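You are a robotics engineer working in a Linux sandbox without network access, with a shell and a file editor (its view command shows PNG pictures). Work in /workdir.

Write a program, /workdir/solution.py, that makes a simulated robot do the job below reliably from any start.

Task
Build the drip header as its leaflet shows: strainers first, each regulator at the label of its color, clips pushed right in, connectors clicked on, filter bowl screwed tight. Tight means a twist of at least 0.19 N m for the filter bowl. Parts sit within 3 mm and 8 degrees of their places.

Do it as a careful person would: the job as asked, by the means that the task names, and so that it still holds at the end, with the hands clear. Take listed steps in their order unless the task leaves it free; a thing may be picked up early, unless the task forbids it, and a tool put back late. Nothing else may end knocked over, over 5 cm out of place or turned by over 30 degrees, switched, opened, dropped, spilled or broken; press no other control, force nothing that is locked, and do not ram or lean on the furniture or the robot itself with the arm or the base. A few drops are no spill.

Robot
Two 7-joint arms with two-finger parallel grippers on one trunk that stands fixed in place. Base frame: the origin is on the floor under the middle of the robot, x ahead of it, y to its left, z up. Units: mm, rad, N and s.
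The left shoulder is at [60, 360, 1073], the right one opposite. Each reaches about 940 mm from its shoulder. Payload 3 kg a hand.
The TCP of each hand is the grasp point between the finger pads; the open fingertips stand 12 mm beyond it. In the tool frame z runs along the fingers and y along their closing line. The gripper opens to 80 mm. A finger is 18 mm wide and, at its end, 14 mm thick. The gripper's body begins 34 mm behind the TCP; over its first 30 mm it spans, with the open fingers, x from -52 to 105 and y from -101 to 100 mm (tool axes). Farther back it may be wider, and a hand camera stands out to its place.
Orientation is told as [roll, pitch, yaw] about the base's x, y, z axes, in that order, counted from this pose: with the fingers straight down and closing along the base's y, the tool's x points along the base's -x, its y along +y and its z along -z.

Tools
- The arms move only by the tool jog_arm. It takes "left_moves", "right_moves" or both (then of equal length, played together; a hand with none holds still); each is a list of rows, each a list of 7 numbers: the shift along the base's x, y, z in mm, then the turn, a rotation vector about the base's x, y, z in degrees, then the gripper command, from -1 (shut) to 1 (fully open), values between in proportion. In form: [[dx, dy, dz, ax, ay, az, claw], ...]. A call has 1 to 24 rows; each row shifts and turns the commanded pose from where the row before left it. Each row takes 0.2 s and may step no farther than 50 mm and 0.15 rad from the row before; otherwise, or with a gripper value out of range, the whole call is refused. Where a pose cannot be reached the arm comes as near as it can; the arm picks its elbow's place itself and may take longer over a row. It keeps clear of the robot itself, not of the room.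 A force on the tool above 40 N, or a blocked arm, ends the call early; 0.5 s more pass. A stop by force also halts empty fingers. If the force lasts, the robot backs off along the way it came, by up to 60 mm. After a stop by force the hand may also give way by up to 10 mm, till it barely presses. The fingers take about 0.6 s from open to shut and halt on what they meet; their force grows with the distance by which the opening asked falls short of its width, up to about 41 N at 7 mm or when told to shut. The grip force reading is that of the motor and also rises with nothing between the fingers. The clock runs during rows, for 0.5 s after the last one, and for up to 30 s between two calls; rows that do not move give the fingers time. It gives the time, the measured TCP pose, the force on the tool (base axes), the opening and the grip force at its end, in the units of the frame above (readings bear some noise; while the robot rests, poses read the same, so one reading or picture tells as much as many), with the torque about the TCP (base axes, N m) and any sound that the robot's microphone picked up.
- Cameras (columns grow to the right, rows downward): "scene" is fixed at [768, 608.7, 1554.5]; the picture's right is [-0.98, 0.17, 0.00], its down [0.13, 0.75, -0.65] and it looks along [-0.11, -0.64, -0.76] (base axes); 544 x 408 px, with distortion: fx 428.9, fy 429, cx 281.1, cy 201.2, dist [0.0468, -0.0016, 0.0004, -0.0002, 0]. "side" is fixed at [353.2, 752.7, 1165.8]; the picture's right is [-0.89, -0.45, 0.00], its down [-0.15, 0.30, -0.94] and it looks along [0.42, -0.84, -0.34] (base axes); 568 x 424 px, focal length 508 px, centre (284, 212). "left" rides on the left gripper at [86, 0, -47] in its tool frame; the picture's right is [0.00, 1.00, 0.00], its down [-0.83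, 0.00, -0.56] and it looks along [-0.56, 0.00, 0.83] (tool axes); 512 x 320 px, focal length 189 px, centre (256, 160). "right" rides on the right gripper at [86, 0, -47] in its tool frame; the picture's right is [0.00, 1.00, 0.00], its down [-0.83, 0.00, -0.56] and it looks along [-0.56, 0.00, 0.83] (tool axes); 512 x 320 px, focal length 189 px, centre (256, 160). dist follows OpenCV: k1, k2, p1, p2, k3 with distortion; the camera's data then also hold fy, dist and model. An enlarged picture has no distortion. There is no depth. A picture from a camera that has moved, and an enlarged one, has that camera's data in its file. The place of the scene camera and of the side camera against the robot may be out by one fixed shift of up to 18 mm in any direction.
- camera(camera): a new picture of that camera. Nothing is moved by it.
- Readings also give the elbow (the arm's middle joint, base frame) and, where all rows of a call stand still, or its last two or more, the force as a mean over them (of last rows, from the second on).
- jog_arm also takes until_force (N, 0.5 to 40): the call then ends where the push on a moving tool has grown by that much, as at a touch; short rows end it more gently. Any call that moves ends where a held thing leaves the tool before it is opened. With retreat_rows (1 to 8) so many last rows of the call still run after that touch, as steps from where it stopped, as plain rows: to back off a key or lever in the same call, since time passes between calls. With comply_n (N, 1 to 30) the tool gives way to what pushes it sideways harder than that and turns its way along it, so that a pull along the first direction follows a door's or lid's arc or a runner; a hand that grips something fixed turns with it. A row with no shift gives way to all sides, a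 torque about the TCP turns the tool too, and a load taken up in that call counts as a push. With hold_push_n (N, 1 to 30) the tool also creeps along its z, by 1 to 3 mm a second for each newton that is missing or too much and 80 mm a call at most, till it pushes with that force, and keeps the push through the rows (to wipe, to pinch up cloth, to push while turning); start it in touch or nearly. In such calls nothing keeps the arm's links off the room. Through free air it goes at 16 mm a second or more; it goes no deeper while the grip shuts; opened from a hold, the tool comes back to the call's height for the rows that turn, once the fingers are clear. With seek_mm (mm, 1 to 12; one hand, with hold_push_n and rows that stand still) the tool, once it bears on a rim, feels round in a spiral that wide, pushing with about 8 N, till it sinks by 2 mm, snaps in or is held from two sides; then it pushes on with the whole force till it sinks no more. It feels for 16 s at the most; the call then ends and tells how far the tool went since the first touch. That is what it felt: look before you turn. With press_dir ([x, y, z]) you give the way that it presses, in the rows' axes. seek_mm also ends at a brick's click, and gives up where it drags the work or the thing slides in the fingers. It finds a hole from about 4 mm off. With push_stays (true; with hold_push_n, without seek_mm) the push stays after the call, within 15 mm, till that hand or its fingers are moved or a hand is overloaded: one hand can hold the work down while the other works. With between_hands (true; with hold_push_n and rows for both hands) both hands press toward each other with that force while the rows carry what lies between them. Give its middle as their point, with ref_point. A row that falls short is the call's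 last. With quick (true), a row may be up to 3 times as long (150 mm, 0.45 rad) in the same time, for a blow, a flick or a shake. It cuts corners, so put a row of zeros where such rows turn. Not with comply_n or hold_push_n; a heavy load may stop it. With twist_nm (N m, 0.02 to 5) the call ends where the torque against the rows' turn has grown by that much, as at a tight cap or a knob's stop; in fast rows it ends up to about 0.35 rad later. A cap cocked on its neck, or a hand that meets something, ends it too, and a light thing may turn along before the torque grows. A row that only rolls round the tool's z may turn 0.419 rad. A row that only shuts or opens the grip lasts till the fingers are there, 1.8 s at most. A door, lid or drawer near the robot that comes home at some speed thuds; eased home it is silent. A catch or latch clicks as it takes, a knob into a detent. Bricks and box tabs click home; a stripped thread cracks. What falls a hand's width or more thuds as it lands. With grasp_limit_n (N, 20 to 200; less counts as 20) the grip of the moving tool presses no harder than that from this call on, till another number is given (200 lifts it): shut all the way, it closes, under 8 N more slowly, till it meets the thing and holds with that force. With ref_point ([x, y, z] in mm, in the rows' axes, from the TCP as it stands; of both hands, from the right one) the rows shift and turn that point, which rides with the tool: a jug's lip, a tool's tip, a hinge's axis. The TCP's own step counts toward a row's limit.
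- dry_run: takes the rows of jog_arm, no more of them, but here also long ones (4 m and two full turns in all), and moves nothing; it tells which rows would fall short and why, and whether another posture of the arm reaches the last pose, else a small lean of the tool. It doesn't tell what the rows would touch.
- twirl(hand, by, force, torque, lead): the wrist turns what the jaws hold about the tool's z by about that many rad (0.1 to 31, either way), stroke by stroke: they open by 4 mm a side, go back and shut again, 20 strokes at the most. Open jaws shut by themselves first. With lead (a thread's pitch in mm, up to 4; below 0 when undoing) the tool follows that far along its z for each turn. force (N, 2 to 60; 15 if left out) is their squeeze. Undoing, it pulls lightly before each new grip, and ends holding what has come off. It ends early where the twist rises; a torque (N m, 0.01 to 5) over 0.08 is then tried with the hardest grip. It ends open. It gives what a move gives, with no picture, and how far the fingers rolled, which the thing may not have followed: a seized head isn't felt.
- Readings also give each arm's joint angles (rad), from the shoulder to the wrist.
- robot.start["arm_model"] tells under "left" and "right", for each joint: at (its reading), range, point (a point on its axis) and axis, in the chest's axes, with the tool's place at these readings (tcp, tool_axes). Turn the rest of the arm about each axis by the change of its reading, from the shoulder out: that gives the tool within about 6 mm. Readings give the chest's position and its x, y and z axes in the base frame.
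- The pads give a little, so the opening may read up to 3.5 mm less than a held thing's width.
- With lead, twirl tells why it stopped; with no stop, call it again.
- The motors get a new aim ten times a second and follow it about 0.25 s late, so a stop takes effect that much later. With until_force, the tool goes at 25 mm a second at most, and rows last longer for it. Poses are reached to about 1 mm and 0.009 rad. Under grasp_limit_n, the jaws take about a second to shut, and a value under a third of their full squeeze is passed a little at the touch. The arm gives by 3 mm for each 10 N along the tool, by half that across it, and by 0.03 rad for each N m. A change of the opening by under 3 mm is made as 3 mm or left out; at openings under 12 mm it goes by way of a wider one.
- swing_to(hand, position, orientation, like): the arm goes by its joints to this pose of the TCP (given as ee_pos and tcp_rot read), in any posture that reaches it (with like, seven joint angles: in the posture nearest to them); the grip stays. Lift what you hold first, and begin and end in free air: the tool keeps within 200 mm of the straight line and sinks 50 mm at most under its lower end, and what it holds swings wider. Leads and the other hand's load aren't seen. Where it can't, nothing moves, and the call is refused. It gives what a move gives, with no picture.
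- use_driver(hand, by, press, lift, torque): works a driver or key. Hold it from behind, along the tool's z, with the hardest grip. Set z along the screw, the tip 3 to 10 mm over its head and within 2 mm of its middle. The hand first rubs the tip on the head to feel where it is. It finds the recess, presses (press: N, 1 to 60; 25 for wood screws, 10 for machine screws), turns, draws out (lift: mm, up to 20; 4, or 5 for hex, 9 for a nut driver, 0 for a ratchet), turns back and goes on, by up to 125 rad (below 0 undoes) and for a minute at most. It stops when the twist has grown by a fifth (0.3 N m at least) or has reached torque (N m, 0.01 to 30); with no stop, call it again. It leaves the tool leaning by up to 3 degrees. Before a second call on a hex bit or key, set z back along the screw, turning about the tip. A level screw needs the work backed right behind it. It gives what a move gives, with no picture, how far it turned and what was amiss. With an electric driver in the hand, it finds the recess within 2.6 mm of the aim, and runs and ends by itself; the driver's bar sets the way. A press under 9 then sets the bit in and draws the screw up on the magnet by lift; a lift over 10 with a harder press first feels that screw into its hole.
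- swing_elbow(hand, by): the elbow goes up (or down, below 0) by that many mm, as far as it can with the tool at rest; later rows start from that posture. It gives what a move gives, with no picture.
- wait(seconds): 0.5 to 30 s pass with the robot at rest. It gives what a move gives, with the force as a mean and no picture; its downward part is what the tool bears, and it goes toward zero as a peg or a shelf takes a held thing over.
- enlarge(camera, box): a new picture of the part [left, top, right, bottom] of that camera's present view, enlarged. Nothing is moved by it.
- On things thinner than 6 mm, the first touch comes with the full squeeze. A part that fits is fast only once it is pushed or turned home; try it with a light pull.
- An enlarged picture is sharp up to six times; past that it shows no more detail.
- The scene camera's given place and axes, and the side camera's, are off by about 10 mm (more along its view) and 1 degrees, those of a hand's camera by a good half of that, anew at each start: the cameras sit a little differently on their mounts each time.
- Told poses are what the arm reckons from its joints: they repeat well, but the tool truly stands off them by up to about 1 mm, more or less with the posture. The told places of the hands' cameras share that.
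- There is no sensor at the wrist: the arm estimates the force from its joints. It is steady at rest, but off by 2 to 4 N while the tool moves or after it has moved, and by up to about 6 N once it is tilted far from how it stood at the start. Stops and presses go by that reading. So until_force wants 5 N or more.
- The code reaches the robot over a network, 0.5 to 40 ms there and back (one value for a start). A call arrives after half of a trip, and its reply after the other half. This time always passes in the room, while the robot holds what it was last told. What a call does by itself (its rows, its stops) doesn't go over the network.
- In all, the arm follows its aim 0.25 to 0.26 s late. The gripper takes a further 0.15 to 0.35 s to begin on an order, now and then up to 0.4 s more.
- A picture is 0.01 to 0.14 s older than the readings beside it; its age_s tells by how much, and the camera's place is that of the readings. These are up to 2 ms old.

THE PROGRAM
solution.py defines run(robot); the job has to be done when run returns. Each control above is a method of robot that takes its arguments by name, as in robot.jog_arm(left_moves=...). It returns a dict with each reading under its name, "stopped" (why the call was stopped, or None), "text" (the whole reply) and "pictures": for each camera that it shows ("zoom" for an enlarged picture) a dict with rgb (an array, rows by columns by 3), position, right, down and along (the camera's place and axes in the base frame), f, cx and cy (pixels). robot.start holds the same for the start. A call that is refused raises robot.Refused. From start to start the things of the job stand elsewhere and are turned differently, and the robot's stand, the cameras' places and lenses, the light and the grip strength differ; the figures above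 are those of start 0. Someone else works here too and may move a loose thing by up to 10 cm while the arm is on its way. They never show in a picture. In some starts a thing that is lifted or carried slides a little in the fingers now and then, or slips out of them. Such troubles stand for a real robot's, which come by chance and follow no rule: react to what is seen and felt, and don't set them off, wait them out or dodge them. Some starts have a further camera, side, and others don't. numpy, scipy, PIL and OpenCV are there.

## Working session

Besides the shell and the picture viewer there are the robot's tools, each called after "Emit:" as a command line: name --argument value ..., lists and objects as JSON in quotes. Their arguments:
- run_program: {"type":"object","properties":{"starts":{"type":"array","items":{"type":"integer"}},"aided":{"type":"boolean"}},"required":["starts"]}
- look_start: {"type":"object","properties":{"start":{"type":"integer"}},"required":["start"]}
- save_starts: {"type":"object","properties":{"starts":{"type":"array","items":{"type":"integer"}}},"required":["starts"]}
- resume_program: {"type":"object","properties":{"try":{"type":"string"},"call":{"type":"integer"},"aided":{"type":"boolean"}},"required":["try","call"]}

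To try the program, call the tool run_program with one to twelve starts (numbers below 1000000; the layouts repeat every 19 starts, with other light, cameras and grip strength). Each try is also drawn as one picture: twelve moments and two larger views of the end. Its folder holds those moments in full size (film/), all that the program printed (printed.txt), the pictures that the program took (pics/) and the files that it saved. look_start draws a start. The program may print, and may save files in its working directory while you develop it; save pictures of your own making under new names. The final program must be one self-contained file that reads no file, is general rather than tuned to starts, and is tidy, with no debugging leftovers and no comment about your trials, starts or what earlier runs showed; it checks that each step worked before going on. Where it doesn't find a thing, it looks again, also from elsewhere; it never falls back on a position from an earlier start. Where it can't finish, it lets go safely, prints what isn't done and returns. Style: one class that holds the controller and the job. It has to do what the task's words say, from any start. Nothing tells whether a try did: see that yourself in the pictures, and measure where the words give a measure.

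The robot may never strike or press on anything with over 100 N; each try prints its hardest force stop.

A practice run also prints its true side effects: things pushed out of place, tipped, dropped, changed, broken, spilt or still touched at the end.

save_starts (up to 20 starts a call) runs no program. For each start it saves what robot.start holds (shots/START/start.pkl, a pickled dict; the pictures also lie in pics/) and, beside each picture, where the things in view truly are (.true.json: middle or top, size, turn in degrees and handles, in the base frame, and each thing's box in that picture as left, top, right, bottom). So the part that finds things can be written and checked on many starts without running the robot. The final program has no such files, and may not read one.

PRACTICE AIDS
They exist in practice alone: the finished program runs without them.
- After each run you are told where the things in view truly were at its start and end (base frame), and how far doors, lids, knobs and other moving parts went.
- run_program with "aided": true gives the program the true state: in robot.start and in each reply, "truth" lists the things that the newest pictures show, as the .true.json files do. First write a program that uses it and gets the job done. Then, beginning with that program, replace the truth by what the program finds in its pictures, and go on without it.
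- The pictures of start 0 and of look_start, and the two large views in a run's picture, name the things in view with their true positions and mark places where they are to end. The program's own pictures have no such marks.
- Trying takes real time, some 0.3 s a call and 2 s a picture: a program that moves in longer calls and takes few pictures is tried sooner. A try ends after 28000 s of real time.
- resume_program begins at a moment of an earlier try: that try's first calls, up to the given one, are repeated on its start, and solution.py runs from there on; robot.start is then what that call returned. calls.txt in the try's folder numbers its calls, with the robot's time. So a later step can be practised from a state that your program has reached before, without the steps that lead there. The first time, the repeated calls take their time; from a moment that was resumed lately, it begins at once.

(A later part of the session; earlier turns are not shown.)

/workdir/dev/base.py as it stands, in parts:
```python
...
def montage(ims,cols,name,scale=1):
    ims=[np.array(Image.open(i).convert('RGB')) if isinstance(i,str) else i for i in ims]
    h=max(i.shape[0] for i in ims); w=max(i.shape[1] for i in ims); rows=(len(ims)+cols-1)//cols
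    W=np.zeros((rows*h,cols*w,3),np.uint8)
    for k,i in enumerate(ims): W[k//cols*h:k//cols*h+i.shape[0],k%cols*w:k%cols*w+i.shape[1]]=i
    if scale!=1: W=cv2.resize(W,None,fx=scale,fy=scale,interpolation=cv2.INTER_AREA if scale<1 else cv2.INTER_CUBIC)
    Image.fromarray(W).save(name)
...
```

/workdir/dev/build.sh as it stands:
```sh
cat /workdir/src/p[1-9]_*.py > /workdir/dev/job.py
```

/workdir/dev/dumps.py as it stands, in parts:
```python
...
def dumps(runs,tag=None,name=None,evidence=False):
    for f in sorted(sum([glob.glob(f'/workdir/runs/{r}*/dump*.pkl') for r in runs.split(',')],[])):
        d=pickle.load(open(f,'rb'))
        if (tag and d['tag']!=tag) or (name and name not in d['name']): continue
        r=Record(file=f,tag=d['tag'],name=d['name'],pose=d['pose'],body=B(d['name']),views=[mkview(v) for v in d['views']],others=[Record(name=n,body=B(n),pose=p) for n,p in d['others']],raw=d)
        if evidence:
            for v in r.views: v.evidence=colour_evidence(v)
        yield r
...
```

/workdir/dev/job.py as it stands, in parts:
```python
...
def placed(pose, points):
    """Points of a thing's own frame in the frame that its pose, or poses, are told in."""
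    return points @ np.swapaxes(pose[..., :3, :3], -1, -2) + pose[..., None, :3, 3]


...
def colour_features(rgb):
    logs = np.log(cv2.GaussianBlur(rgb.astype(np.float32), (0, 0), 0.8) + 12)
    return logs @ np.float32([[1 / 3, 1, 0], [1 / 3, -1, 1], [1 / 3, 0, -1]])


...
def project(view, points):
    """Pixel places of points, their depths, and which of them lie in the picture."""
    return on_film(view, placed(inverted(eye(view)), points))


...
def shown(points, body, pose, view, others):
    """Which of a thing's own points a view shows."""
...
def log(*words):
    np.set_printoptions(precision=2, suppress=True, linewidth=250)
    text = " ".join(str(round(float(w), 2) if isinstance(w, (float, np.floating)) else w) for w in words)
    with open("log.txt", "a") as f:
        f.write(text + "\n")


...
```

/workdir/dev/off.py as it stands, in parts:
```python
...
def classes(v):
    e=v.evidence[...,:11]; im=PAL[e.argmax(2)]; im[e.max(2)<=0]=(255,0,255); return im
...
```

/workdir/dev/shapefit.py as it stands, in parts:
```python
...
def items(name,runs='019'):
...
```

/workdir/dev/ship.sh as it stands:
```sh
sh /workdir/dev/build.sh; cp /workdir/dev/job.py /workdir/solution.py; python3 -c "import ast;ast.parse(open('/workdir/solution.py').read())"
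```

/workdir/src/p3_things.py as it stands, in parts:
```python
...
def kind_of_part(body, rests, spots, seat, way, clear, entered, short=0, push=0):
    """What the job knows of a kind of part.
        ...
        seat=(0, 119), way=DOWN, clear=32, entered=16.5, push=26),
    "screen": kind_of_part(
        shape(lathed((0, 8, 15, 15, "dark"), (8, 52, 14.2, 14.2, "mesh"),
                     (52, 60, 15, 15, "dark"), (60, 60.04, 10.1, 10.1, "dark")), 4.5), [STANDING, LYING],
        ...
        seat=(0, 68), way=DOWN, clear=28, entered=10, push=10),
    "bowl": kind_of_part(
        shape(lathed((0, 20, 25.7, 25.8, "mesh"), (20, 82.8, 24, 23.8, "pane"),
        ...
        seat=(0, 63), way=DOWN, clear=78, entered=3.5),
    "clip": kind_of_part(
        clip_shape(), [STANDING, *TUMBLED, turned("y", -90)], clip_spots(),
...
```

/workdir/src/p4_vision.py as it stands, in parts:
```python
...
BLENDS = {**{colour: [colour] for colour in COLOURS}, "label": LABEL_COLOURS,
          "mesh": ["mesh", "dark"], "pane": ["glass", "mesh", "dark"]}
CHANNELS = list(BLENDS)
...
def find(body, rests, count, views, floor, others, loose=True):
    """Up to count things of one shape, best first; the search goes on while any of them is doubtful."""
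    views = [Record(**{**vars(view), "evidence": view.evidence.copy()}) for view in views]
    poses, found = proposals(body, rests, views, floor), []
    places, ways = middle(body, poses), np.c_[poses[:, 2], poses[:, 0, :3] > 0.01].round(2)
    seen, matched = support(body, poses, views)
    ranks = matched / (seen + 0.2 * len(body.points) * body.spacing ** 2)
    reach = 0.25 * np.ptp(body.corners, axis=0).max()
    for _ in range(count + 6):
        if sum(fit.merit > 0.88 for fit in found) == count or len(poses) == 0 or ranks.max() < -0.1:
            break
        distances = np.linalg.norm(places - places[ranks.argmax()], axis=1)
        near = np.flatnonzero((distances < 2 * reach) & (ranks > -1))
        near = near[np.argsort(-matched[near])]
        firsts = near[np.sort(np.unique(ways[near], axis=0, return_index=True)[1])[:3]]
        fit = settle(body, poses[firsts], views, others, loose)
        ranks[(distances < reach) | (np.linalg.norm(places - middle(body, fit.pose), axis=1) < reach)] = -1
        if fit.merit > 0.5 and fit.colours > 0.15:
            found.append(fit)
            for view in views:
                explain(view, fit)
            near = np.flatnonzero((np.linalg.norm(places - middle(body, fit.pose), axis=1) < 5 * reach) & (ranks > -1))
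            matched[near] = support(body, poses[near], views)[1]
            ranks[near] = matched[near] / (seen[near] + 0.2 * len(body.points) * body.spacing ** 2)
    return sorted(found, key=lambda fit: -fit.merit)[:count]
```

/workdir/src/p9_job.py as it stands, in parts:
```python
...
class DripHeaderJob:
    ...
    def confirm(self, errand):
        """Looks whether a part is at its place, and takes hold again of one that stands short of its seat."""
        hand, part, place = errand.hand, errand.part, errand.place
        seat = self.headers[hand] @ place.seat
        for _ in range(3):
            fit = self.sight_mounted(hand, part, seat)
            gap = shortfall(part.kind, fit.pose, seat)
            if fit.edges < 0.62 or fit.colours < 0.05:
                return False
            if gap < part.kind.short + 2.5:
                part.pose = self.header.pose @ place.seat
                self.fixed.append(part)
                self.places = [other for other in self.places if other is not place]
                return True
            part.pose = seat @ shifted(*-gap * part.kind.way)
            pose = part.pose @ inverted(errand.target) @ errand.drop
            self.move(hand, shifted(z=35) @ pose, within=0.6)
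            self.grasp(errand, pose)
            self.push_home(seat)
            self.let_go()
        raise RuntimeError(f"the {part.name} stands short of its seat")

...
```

View /workdir/runs/027_start28/film.png

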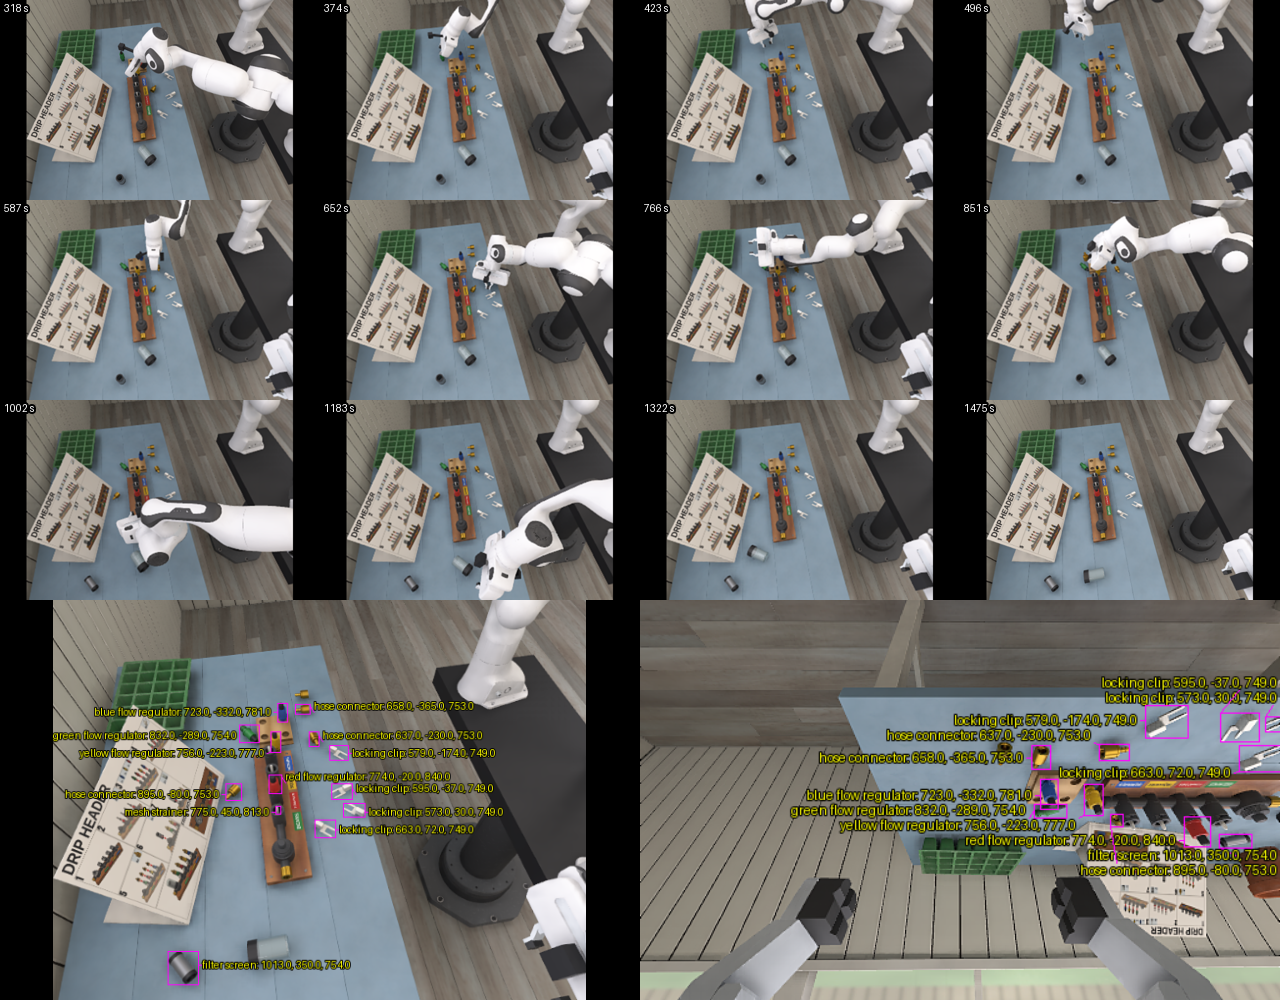

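```bash
cd /workdir && for f in runs/02[0-2]*/log.txt runs/01[5-9]*/log.txt; do awk '/^ERRAND/{k=$4; if($5=="regulator")k="regulator"} /^ seated/{print k, $2,$3,$4,$5}' $f; done | sort | awk '{split($2,a,/[:\/]/); print $1, a[1], a[2], a[3]}' | python3 -c "
import sys,collections,numpy as np
d=collections.defaultdict(list)
for l in sys.stdin:
    w=l.split()
    try: d[w[0]].append([float(x) for x in w[1:4]])
    except: pass
for k,v in d.items():
    v=np.array(v); print(k,len(v)); 
    print('  gap',np.sort(v[:,0])[[0,1,2,-3,-2,-1]]); print('  col',np.sort(v[:,1])[:14]); print('  edg',np.sort(v[:,2])[:14])
"; cat dev/dumps.py dev/pics.py; ls runs/027*/pics | tail -5
```

```text
bowl 10
  gap [-1.  -0.7 -0.5  0.1  0.3  0.5]
  col [0.39 0.41 0.46 0.48 0.52 0.54 0.54 0.54 0.57 0.57]
  edg [0.89 0.91 0.91 0.92 0.92 0.93 0.94 0.98 1.   1.  ]
clip 21
  gap [-0.7 -0.6 -0.6  0.7  0.7  1.6]
  col [-0.44  0.47  0.49  0.5   0.5   0.52  0.52  0.52  0.52  0.53  0.57  0.57
  0.57  0.57]
  edg [0.48 0.8  0.92 0.93 0.93 0.94 0.96 0.97 0.97 0.98 0.98 0.98 1.   1.  ]
connector 21
  gap [-0.4 -0.1 -0.1  0.8  1.   1.3]
  col [-0.75  0.48  0.55  0.57  0.58  0.59  0.6   0.6   0.6   0.6   0.6   0.61
  0.61  0.61]
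  edg [0.62 0.93 0.93 0.94 0.94 0.94 0.95 0.95 0.95 0.95 0.96 0.96 0.96 0.96]
left 0
from off import *
import glob
def body_of(n):
    return header_shape(LABEL_COLOURS) if n=='header' else RACK if n=='rack' else KINDS[n].body
_B={}
def B(n):
    if n not in _B: _B[n]=body_of(n)
    return _B[n]
def mkview(d):
    v=Record(hand=d['hand'],tool=d['tool'],camera=Record(mount=d['mount'],tint=d['tint']),f=d['f'],centre=d['centre'])
    v.rgb=cv2.imdecode(d['png'],1); v.smooth=cv2.GaussianBlur(v.rgb.astype(np.float32),(0,0),.7)
    v.own_hand=[Record(body=b,pose=p) for b,p in zip((FINGER,FINGER,PALM),d['hand_poses'])]
    v.open=~np.any([silhouette(v,e.body.pieces,e.pose,1) for e in v.own_hand],0)
    return v
def dumps(runs,tag=None,name=None,evidence=False):
    for f in sorted(sum([glob.glob(f'/workdir/runs/{r}*/dump*.pkl') for r in runs.split(',')],[])):
        d=pickle.load(open(f,'rb'))
        if (tag and d['tag']!=tag) or (name and name not in d['name']): continue
        r=Record(file=f,tag=d['tag'],name=d['name'],pose=d['pose'],body=B(d['name']),views=[mkview(v) for v in d['views']],others=[Record(name=n,body=B(n),pose=p) for n,p in d['others']],raw=d)
        if evidence:
            for v in r.views: v.evidence=colour_evidence(v)
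        yield r
def crop(v,body,P,k=3,size=130,overlay=True):
    im=draw(v,[(body,P)] if overlay else [],k); c=project(v,middle(body,P)[None])[0][0]*k
    im=np.pad(im,((size*k,)*2,(size*k,)*2,(0,0))); x,y=np.clip(c,0,FILM*k).astype(int)
    return im[y:y+2*size*k,x:x+2*size*k]
import sys,glob,cv2,numpy as np
from base import montage
run=glob.glob(f'/workdir/runs/{sys.argv[1]}*')[0]
ims=[]
for k in sys.argv[2:]:
    f=glob.glob(f'{run}/pics/{int(k):03d}_*.png')[0]
    im=cv2.imread(f)[...,::-1].copy(); cv2.putText(im,k,(5,20),0,.7,(255,255,0),2); ims.append(im)
montage(ims,2 if len(ims) in (2,4) else 3,'/tmp/a.png')
801_zoom.png
804_zoom.json
804_zoom.png
812_zoom.json
812_zoom.pngTraceback (most recent call last):
  File "<string>", line 10, in <module>
    print('  gap',np.sort(v[:,0])[[0,1,2,-3,-2,-1]]); print('  col',np.sort(v[:,1])[:14]); print('  edg',np.sort(v[:,2])[:14])
                          ~^^^^^
IndexError: too many indices for array: array is 1-dimensional, but 2 were indexed
```

```bash
cd /workdir && cat > dev/seated.py <<'E'
import sys,glob,re,collections,numpy as np
d=collections.defaultdict(list)
for f in sorted(sum([glob.glob(f'/workdir/runs/{r}*/log.txt') for r in sys.argv[1:]],[])):
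    k=None;setback=False
    for l in open(f):
        w=l.split()
        if not w: continue
        if w[0]=='ERRAND': k='regulator' if 'regulator' in l else w[3]; setback=False
        if w[0] in('SETBACK',): setback=True
        if w[0]=='seated':
            m=re.findall(r'(-?[\d.]+):(-?[\d.]+)/([\d.]+)',l)
            if m:
                b=max(([float(x) for x in t] for t in m),key=lambda t:t[2]+t[1]/2-abs(t[0])/100)
                d[k,setback].append(b)
for k,v in sorted(d.items(),key=str):
    v=np.array(v); print(k,len(v)); print('  gap',np.sort(v[:,0])[:3],np.sort(v[:,0])[-3:]); print('  col',np.sort(v[:,1])[:10],v[:,1].max()); print('  edg',np.sort(v[:,2])[:10],v[:,2].max())
E
python3 dev/seated.py 01 02; cat dev/off.py | head -60
```

```text
('bowl', False) 10
  gap [-1.  -0.7 -0.5] [0.1 0.3 0.5]
  col [0.39 0.41 0.46 0.48 0.52 0.54 0.54 0.54 0.57 0.57] 0.57
  edg [0.89 0.91 0.91 0.92 0.92 0.93 0.94 0.98 1.   1.  ] 1.0
('clip', False) 24
  gap [-0.7 -0.6 -0.6] [0.7 0.7 1.6]
  col [0.44 0.47 0.47 0.49 0.5  0.5  0.52 0.52 0.52 0.52] 0.67
  edg [0.8  0.92 0.93 0.93 0.94 0.96 0.97 0.97 0.98 0.98] 1.0
('clip', True) 6
  gap [-0.7 -0.4  0.1] [ 0.6  0.7 11.5]
  col [-0.69 -0.56 -0.54 -0.54 -0.53 -0.44] -0.44
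  edg [0.26 0.26 0.39 0.4  0.48 0.5 ] 0.5
('connector', False) 23
  gap [-0.4 -0.1 -0.1] [0.5 0.8 1. ]
  col [0.48 0.55 0.56 0.57 0.58 0.58 0.59 0.6  0.6  0.6 ] 0.67
  edg [0.93 0.93 0.94 0.94 0.94 0.95 0.95 0.95 0.95 0.96] 0.98
('connector', True) 5
  gap [-0.5  0.3  1.3] [1.3 5.1 5.6]
  col [-0.75 -0.75 -0.74 -0.74 -0.73] -0.73
  edg [0.53 0.55 0.59 0.6  0.62] 0.62
('regulator', False) 27
  gap [ 0.  -0.   0.1] [1.2 1.3 2. ]
  col [0.58 0.58 0.59 0.6  0.6  0.6  0.6  0.62 0.62 0.62] 0.74
  edg [0.86 0.88 0.88 0.89 0.89 0.89 0.9  0.9  0.9  0.9 ] 1.0
('regulator', True) 3
  gap [-1.6 -0.6  0.7] [-1.6 -0.6  0.7]
  col [-0.62 -0.6  -0.46] -0.46
  edg [0.4  0.58 0.63] 0.63
('screen', False) 5
  gap [-0.6 -0.3 -0.1] [-0.1  1.   1.6]
  col [0.73 0.73 0.75 0.76 0.76] 0.76
  edg [0.93 0.96 0.97 0.99 0.99] 0.99
('screen', True) 3
  gap [-1.   3.9  3.9] [-1.   3.9  3.9]
  col [-0.06  0.06  0.28] 0.28
  edg [0.19 0.69 0.76] 0.76
('strainer', False) 32
  gap [0.1 0.2 0.3] [4.9 4.9 8.8]
  col [0.22 0.24 0.25 0.27 0.27 0.27 0.27 0.27 0.27 0.27] 0.39
  edg [0.78 0.79 0.8  0.8  0.8  0.82 0.82 0.83 0.84 0.84] 0.93
('strainer', True) 4
  gap [1.  5.6 5.7] [5.6 5.7 5.8]
  col [-0.31 -0.31 -0.3   0.29] 0.29
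  edg [0.45 0.45 0.55 0.82] 0.82
import sys,time,pickle,json; sys.path.insert(0,'/workdir/dev')
from job import *
import job
from base import montage
np.set_printoptions(precision=2,suppress=True,linewidth=170)
def load(path):
    cams={h:Record(mount=TOLD_MOUNT.copy(),tint=None) for h in SIDES}
    V=[Record(**v) for v in pickle.load(open(path,'rb'))]
    for v in V:
        v.camera=cams[v.hand]; v.smooth=cv2.GaussianBlur(v.rgb.astype(np.float32),(0,0),.7)
        v.own_hand=[Record(body=FINGER,pose=v.tool@turned('z',a)@shifted(y=40)) for a in(0,180)]+[Record(body=PALM,pose=v.tool)]; v.open=~np.any([silhouette(v,e.body.pieces,e.pose,1) for e in v.own_hand],0)
    for h in cams: cams[h].tint=bench_tint([v for v in V if v.hand==h][:6])
    for v in V: v.evidence=colour_evidence(v)
    return V,cams
PAL=np.array([(110,150,190),(0,255,255),(255,255,255),(0,0,0),(90,90,120),(150,80,40),(240,190,130),(255,255,0),(255,0,0),(0,200,0),(0,0,255)],np.uint8)
def classes(v):
    e=v.evidence[...,:11]; im=PAL[e.argmax(2)]; im[e.max(2)<=0]=(255,0,255); return im
def draw(v,things,k=2):
    im=cv2.resize(v.rgb,None,fx=k,fy=k,interpolation=cv2.INTER_CUBIC)
    for b,P in things:
        p,_=outline(b,P,v,[]); 
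        if len(p):
            for u in project(v,placed(P,p))[0]: cv2.circle(im,tuple(np.round((u*k-.5)*8).astype(int).tolist()),7,(255,0,255),-1,cv2.LINE_AA,3)
    return im
def truth(i):
    T={}
    for c in('scene','side','left','right'):
        import glob
        for f in glob.glob(f'/workdir/shots/{i}/**/*{c}*.true.json',recursive=True):
            d=json.load(open(f)); d=d['things'] if isinstance(d,dict) else d
            for t in d: T[t['name'],tuple(t['centre'])]=t
    return list(T.values())
def calibrated(i):
    V,cams=load(f'/workdir/data/v{i}.pkl'); cal=pickle.load(open('/workdir/data/cal.pkl','rb'))
    for h in cams: cams[h].mount=cal[i,h][1]
    P=cal[i,'left'][0].copy(); P[:3,3]=(P[:3,3]+cal[i,'right'][0][:3,3])/2
    return V,P
```

```bash
cd /workdir && sh dev/ship.sh && cat > /tmp/t.py <<'E'
from dumps import *
ims=[]
for r in dumps('027',None,None,True):
    print(r.file[-11:],r.tag,r.name)
    if r.tag=='hover':
        v=r.views[-1]
        ims.append(v.rgb); ims.append(classes(v))
        f=colour_features(v.rgb); f[...,1:]-=v.camera.tint
        bench=np.abs(f[...,1:]).max(2)<.03; f[...,0]-=np.percentile(f[bench,0],60)
        b=r.body; sh=shown(b.points,b,r.pose,v,r.others)
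        px=project(v,placed(r.pose,b.points[sh]))[0].astype(int); F=f[px[:,1],px[:,0]]
        for c in set(b.colours):
            m=b.colours[sh]==c
            if m.any(): print('  ',c,m.sum(),np.percentile(F[m],[10,50,90],axis=0).T.round(3).tolist())
montage(ims[:8],2,'/tmp/a.png')
E
dev/py /tmp/t.py
```

```text
dump001.pkl hover screen
   dark 90 [[-1.41, -1.008, -0.678], [-0.006, 0.043, 0.132], [-0.003, 0.024, 0.081]]
   mesh 72 [[-0.39, -0.349, -0.272], [0.011, 0.022, 0.031], [-0.01, -0.001, 0.007]]
dump002.pkl seated screen
dump003.pkl hover screen
   dark 81 [[-1.085, -0.892, -0.567], [0.014, 0.066, 0.136], [-0.001, 0.034, 0.079]]
   mesh 100 [[-0.518, -0.29, -0.037], [0.048, 0.101, 0.124], [0.022, 0.057, 0.087]]
dump004.pkl seated screen
dump005.pkl seated screen
dump006.pkl hover bowl
   pane 59 [[-0.156, -0.044, 0.065], [-0.025, 0.036, 0.075], [0.008, 0.058, 0.087]]
   mesh 9 [[-0.958, -0.794, -0.653], [0.027, 0.042, 0.111], [0.022, 0.033, 0.05]]
dump007.pkl hover bowl
   pane 60 [[-0.176, -0.05, 0.119], [-0.018, 0.025, 0.07], [0.004, 0.055, 0.071]]
   mesh 8 [[-0.937, -0.714, -0.656], [0.027, 0.04, 0.095], [0.013, 0.026, 0.036]]
dump008.pkl hover bowl
   pane 73 [[-0.233, 0.042, 0.158], [-0.001, 0.118, 0.151], [0.024, 0.118, 0.129]]
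   glass 35 [[-0.298, -0.244, -0.209], [-0.014, 0.005, 0.042], [0.041, 0.065, 0.08]]
   mesh 16 [[-0.928, -0.427, -0.187], [0.09, 0.155, 0.168], [0.079, 0.107, 0.132]]
dump009.pkl held bowl
```

View /tmp/a.png

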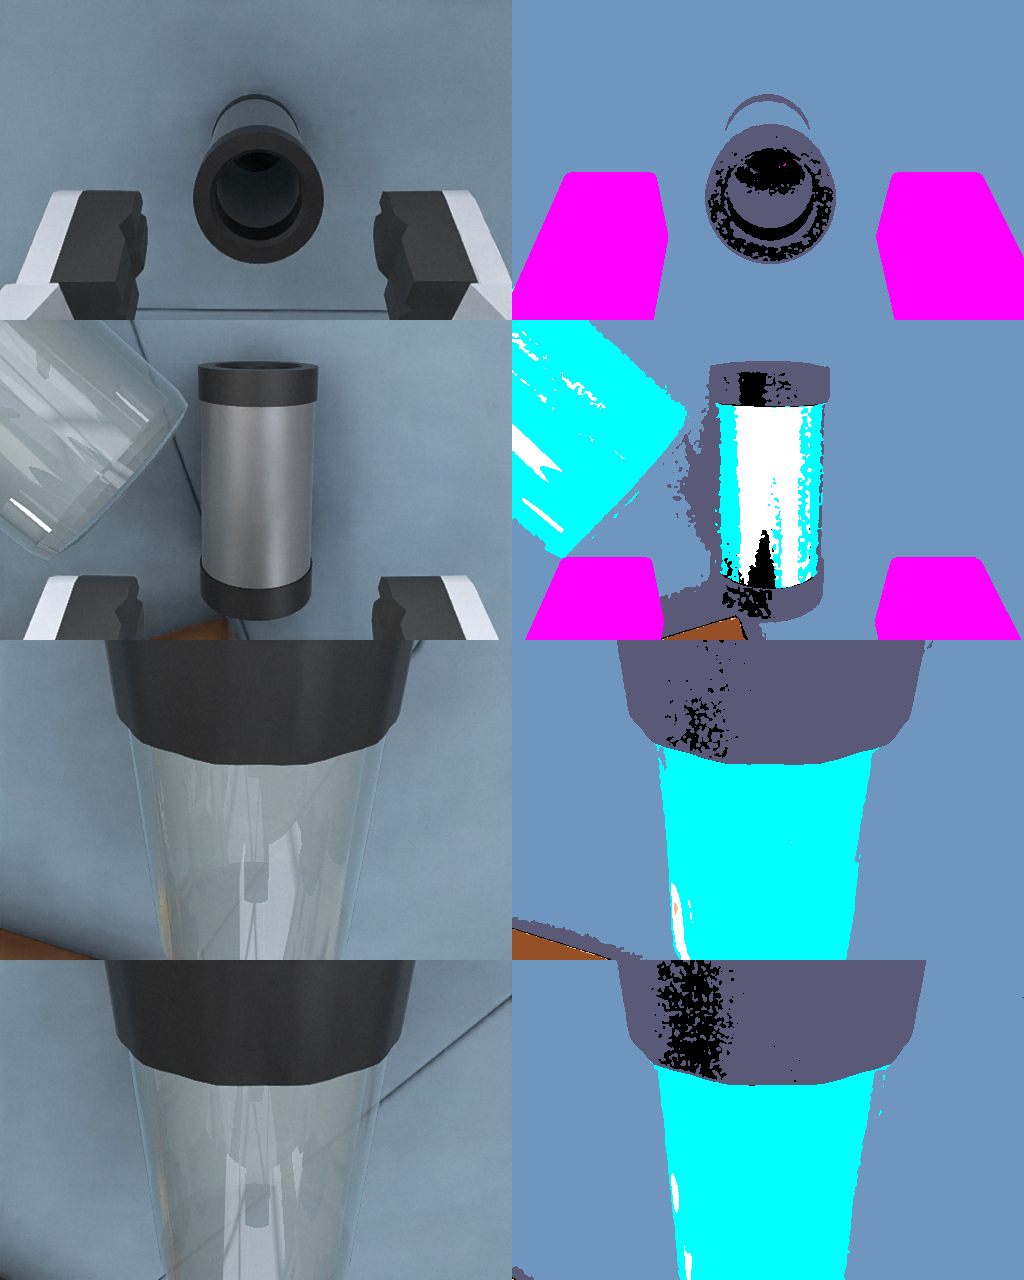

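```bash
cd /workdir && cat dev/stock.py && python3 - <<'E'
import re
p='src/p3_things.py'; s=open(p).read()
a=s.index('    "screen": kind_of_part('); b=s.index('    "bowl": kind_of_part('); c=s.index('    "clip": kind_of_part(')
s=s[:a]+s[b:c]+s[a:b].replace('(8, 52, 14.2, 14.2, "mesh")','(8, 52, 14.2, 14.2, "steel")')+s[c:]
open(p,'w').write(s)
p='src/p4_vision.py'; s=open(p).read()
s=s.replace('''          "mesh": ["mesh", "dark"], "pane": ["glass", "mesh", "dark"]}''','''          "mesh": ["mesh", "dark"], "pane": ["glass", "mesh", "dark"], "steel": ["white", "glass", "mesh", "dark"]}''')
open(p,'w').write(s)
p='src/p9_job.py'; s=open(p).read()
s=s.replace("if fit.edges < 0.62 or fit.colours < 0.05:","if fit.edges < 0.65 or fit.colours < 0.13:")
open(p,'w').write(s)
E
sh dev/ship.sh; time dev/py dev/stock.py 2>&1 | tail -60
```

```text
# offline stock taking -> data/w{i}.pkl
from off import *
from multiprocessing import Pool
job.log=lambda *a:None
def fake(i):
    st=pickle.load(open(f'/workdir/shots/{i}/start.pkl','rb')); return DripHeaderJob(Record(start=st))
def places(j,labels=LABEL_COLOURS):
    steps = [[("strainer", y) for y in SOCKETS], [(label + " regulator", y) for label, y in zip(labels, SOCKETS)],[("clip", y) for y in SOCKETS], [("connector", y) for y in SOCKETS],[("screen", FILTER)], [("bowl", FILTER)]]
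    j.places = [Record(name=name, step=number, seat=shifted(KINDS[name].seat[0], y, KINDS[name].seat[1])) for number, step in enumerate(steps) for name, y in step]
def one(i):
    L=[]; job.log=lambda *a:L.append(a)
    j=fake(i); V,P=calibrated(i); V=V[:12]; j.header=Record(name='header',body=header_shape(LABEL_COLOURS),pose=P); j.bench=P[2,3]; j.fixed=[j.header]; places(j)
    for v in V: explain(v,j.header)
    for f in find(RACK,[STANDING],1,V,np.full(MAP_SIZE,j.bench),j.fixed,loose=False): j.fixed.append(Record(name='rack',body=RACK,pose=f.pose))
    j.take_stock(V); T=truth(i); e=[]
    for p in j.loose:
        d=min([np.linalg.norm(middle(p.body,p.pose)-t['centre']) for t in T if all(w in t['name'] for w in p.name.split())]+[999]); e.append(round(d) if d<30 else p.name[:4])
    pickle.dump(dict(fixed=[(f.name,f.pose) for f in j.fixed],loose=[(f.name,f.pose) for f in j.loose],bare=j.bare[::5,::5],terrain=j.terrain[::5,::5]),open(f'/workdir/data/w{i}.pkl','wb'))
    return f'{i} {len(j.fixed)} {len(j.loose)} {e} rack {j.fixed[-1].pose[:2,3].round()} '+' '.join(l[0][:5]+w for l in L for w in l[2:] if float(w.split('/')[-1])<0.64)
def world(i):
    j=fake(i); w=pickle.load(open(f'/workdir/data/w{i}.pkl','rb')); places(j)
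    j.fixed=[Record(name=n,pose=p,body=header_shape(LABEL_COLOURS) if n=='header' else RACK) for n,p in w['fixed']]; j.header=j.fixed[0]; j.bench=j.header.pose[2,3]; j.headers={h:j.header.pose for h in SIDES}
    j.loose=[thing(n,j.grounded(thing(n,p))) for n,p in w['loose']]; j.bare,j.terrain=(np.kron(w[k],np.ones((5,5))).astype(np.float32) for k in('bare','terrain')); return j
if __name__=='__main__':
  with Pool(2) as p:
    for r in p.imap(one,[int(a) for a in sys.argv[1:]] or range(19)): print(r)
  ims=[]
  for i in range(19):
    j=world(i); h=relief(j.terrain,j.fixed+j.loose)-j.bench; im=cv2.applyColorMap(np.uint8(np.clip(np.sqrt(np.maximum(h,0))*15,0,255)),cv2.COLORMAP_TURBO)[...,::-1].copy(); im[(j.bare==0)&(h<1)]=0; ims.append(im[::-4,::-4])
  montage(ims,4,'/tmp/a.png')
0 2 18 [0, 0, 1, 0, 1, 'conn', 1, 1, 'bowl', 0, 1, 0, 1, 0, 1, 0, 1, 1] rack [ 756. -347.] conne[ 720. -541.  753.] 0.00 0.74/0.58 conne[ 706. -256.  753.] 0.00 0.67/0.55 conne[ 634. -338.  754.] 0.00 0.70/0.52
1 2 18 [0, 0, 0, 1, 0, 1, 'conn', 1, 'bowl', 0, 1, 0, 0, 1, 1, 1, 0, 0] rack [ 804. -299.] conne[ 703. -218.  763.] 1.00 0.60/0.63 conne[ 648. -239.  754.] 0.00 0.64/0.54 conne[ 702. -299.  753.] 0.00 0.67/0.52 conne[ 646. -170.  754.] 0.00 0.62/0.54 bowl[915. 274. 766.] 0.00 0.70/0.55
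2 2 18 [1, 0, 1, 0, 1, 1, 'conn', 1, 'bowl', 1, 0, 1, 0, 1, 1, 1, 1, 1] rack [ 755. -200.] conne[ 603. -170.  753.] 0.00 0.62/0.59 conne[ 660. -237.  753.] 0.00 0.66/0.55 conne[ 605. -353.  753.] 0.00 0.64/0.56 conne[646. -92. 753.] 0.00 0.65/0.55 strai[645. 553. 771.] 1.00 0.66/0.60 strai[662. 254. 771.] 1.00 0.67/0.57 strai[670. 430. 770.] 1.00 0.64/0.58 strai[574. 259. 771.] 1.00 0.56/0.57
3 2 18 [1, 1, 1, 1, 'conn', 1, 2, 1, 'bowl', 1, 1, 1, 1, 1, 1, 1, 1, 1] rack [ 754. -399.] conne[ 647. -343.  754.] 0.00 0.72/0.59 conne[ 680. -251.  753.] 0.00 0.67/0.57 conne[ 581. -369.  753.] 0.00 0.60/0.52
4 2 18 [0, 0, 0, 0, 1, 0, 1, 'conn', 'bowl', 0, 0, 1, 0, 0, 1, 0, 0, 1] rack [ 755. -400.] conne[ 602. -436.  752.] 0.00 0.64/0.56 conne[ 625. -291.  753.] 0.00 0.62/0.52 conne[ 588. -217.  753.] 0.00 0.68/0.47 conne[ 649. -400.  754.] 0.00 0.49/0.52 bowl[811. 199. 766.] 0.00 0.61/0.54
5 2 18 [1, 0, 0, 0, 1, 'conn', 1, 1, 'bowl', 2, 0, 1, 1, 1, 1, 1, 1, 1] rack [ 755. -298.] strai[618. 148. 770.] 1.00 0.74/0.61
6 2 18 [1, 1, 0, 1, 1, 1, 1, 'conn', 'bowl', 1, 1, 1, 1, 1, 1, 1, 1, 0] rack [ 755. -350.] red r[ 735. -262.  767.] 0.38 0.80/0.60 conne[ 584. -248.  753.] 0.00 0.69/0.55 conne[ 641. -383.  754.] 0.00 0.51/0.56 conne[ 680. -285.  753.] 0.00 0.61/0.50 conne[ 669. -527.  753.] 0.00 0.50/0.49
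7 2 18 [1, 0, 2, 2, 1, 1, 1, 'conn', 'bowl', 1, 1, 0, 0, 1, 1, 1, 1, 1] rack [ 756. -349.] yello[ 865. -250.  754.] 0.00 0.71/0.59 conne[ 640. -290.  753.] 0.00 0.59/0.59 conne[ 671. -156.  754.] 0.00 0.57/0.55 conne[ 650. -362.  753.] 0.00 0.55/0.54
8 2 18 [1, 1, 1, 1, 1, 'conn', 1, 1, 'bowl', 0, 1, 1, 1, 0, 1, 0, 1, 0] rack [ 804. -251.] conne[ 725. -321.  753.] 0.00 0.74/0.61 conne[ 684. -163.  753.] 0.00 0.68/0.61 conne[ 656. -300.  753.] 0.00 0.59/0.62 bowl[875. 342. 767.] 0.00 0.54/0.61
9 2 18 [1, 2, 1, 2, 'conn', 1, 1, 1, 'bowl', 3, 2, 2, 2, 2, 2, 2, 2, 2] rack [ 755. -301.] conne[ 650. -437.  751.] 0.00 0.70/0.61 conne[ 631. -245.  751.] 0.00 0.62/0.59 conne[ 657. -353.  752.] 0.00 0.65/0.58 conne[681. -98. 751.] 0.00 0.51/0.53 clip[663.  72. 746.] 1.00 0.69/0.63 strai[686. 289. 768.] 1.00 0.75/0.53
10 2 18 [1, 2, 1, 1, 'conn', 1, 1, 1, 'bowl', 1, 1, 1, 1, 1, 1, 0, 0, 0] rack [ 754. -300.] conne[ 619. -169.  753.] 0.00 0.62/0.60
11 2 18 [1, 1, 1, 1, 1, 1, 0, 'conn', 'bowl', 0, 1, 1, 1, 1, 1, 1, 1, 0] rack [ 804. -299.] conne[ 604. -136.  753.] 0.00 0.54/0.63 conne[ 677. -316.  752.] 0.00 0.52/0.63
12 2 18 [1, 1, 2, 1, 0, 'conn', 1, 0, 'bowl', 1, 1, 1, 1, 1, 1, 1, 0, 1] rack [ 804. -149.] green[ 872. -180.  777.] 1.00 0.64/0.62 red r[ 773. -117.  780.] 1.00 0.63/0.63 yello[772. -71. 754.] 0.00 0.83/0.60 conne[722. -55. 752.] 0.00 0.68/0.58 conne[ 659. -243.  753.] 0.00 0.70/0.56 conne[ 673. -133.  753.] 0.00 0.61/0.56 conne[647.  66. 753.] 0.00 0.69/0.44 clip[719.  43. 749.] 1.00 0.77/0.58 strai[630. 278. 769.] 1.00 0.66/0.61 strai[828. 471. 769.] 1.00 0.67/0.60
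13 2 18 [3, 2, 2, 2, 1, 1, 1, 'conn', 'bowl', 1, 1, 1, 1, 1, 1, 1, 0, 1] rack [ 754. -351.] conne[ 714. -521.  755.] 0.00 0.71/0.59 strai[632. 155. 770.] 1.00 0.68/0.63 strai[579. 133. 770.] 1.00 0.69/0.60
14 2 18 [2, 2, 2, 1, 1, 1, 0, 'conn', 'bowl', 1, 1, 1, 1, 1, 1, 1, 1, 1] rack [ 854. -299.] blue [ 839. -422.  777.] 1.00 0.73/0.63 conne[ 715. -325.  753.] 0.00 0.72/0.60 conne[ 706. -223.  753.] 0.00 0.71/0.57 conne[ 779. -190.  753.] 0.00 0.64/0.61 conne[ 785. -331.  753.] 0.00 0.75/0.50 bowl[867. 299. 765.] 0.00 0.47/0.58 clip[758. 193. 749.] 1.00 0.83/0.59 strai[749. 128. 769.] 1.00 0.75/0.59 strai[767. 314. 769.] 1.00 0.72/0.50 strai[713. 248. 769.] 1.00 0.73/0.47 strai[690. 402. 769.] 1.00 0.63/0.52
15 2 18 [2, 1, 2, 1, 1, 1, 0, 'conn', 'bowl', 1, 2, 1, 2, 1, 1, 1, 1, 1] rack [ 805. -199.] conne[734. -43. 752.] 0.00 0.76/0.58 conne[ 657. -105.  753.] 0.00 0.70/0.61 conne[ 755. -335.  752.] 0.00 0.66/0.55
16 2 18 [1, 2, 0, 1, 1, 2, 1, 'conn', 'bowl', 1, 1, 0, 1, 1, 1, 1, 1, 1] rack [ 755. -299.] bowl[846. 273. 768.] 0.00 0.40/0.51
17 2 18 [1, 1, 1, 1, 0, 0, 'conn', 1, 'bowl', 0, 1, 1, 1, 1, 1, 1, 1, 1] rack [ 755. -200.] conne[ 586. -277.  752.] 0.00 0.73/0.57
18 2 18 [3, 2, 2, 2, 2, 2, 'conn', 1, 'bowl', 1, 1, 0, 1, 2, 1, 1, 1, 0] rack [ 754. -398.] conne[ 593. -364.  754.] 0.00 0.63/0.61 conne[ 568. -516.  753.] 0.00 0.60/0.61 conne[ 665. -304.  754.] 0.00 0.51/0.61 bowl[901. 158. 765.] 0.00 0.49/0.62 strai[644. 286. 769.] 1.00 0.59/0.55 strai[684. 172. 770.] 1.00 0.60/0.54 strai[618. 128. 771.] 1.00 0.63/0.52 strai[667. 114. 770.] 1.00 0.59/0.43
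real	4m11.791s
user	7m49.806s
sys	0m4.948s
```

```bash
cd /workdir && sed -i 's/if fit.merit > 0.5 and fit.colours > 0.15:/if fit.merit > 0.55 and fit.colours > 0.15:/' src/p4_vision.py && sh dev/ship.sh
```

```text
(no output)
```

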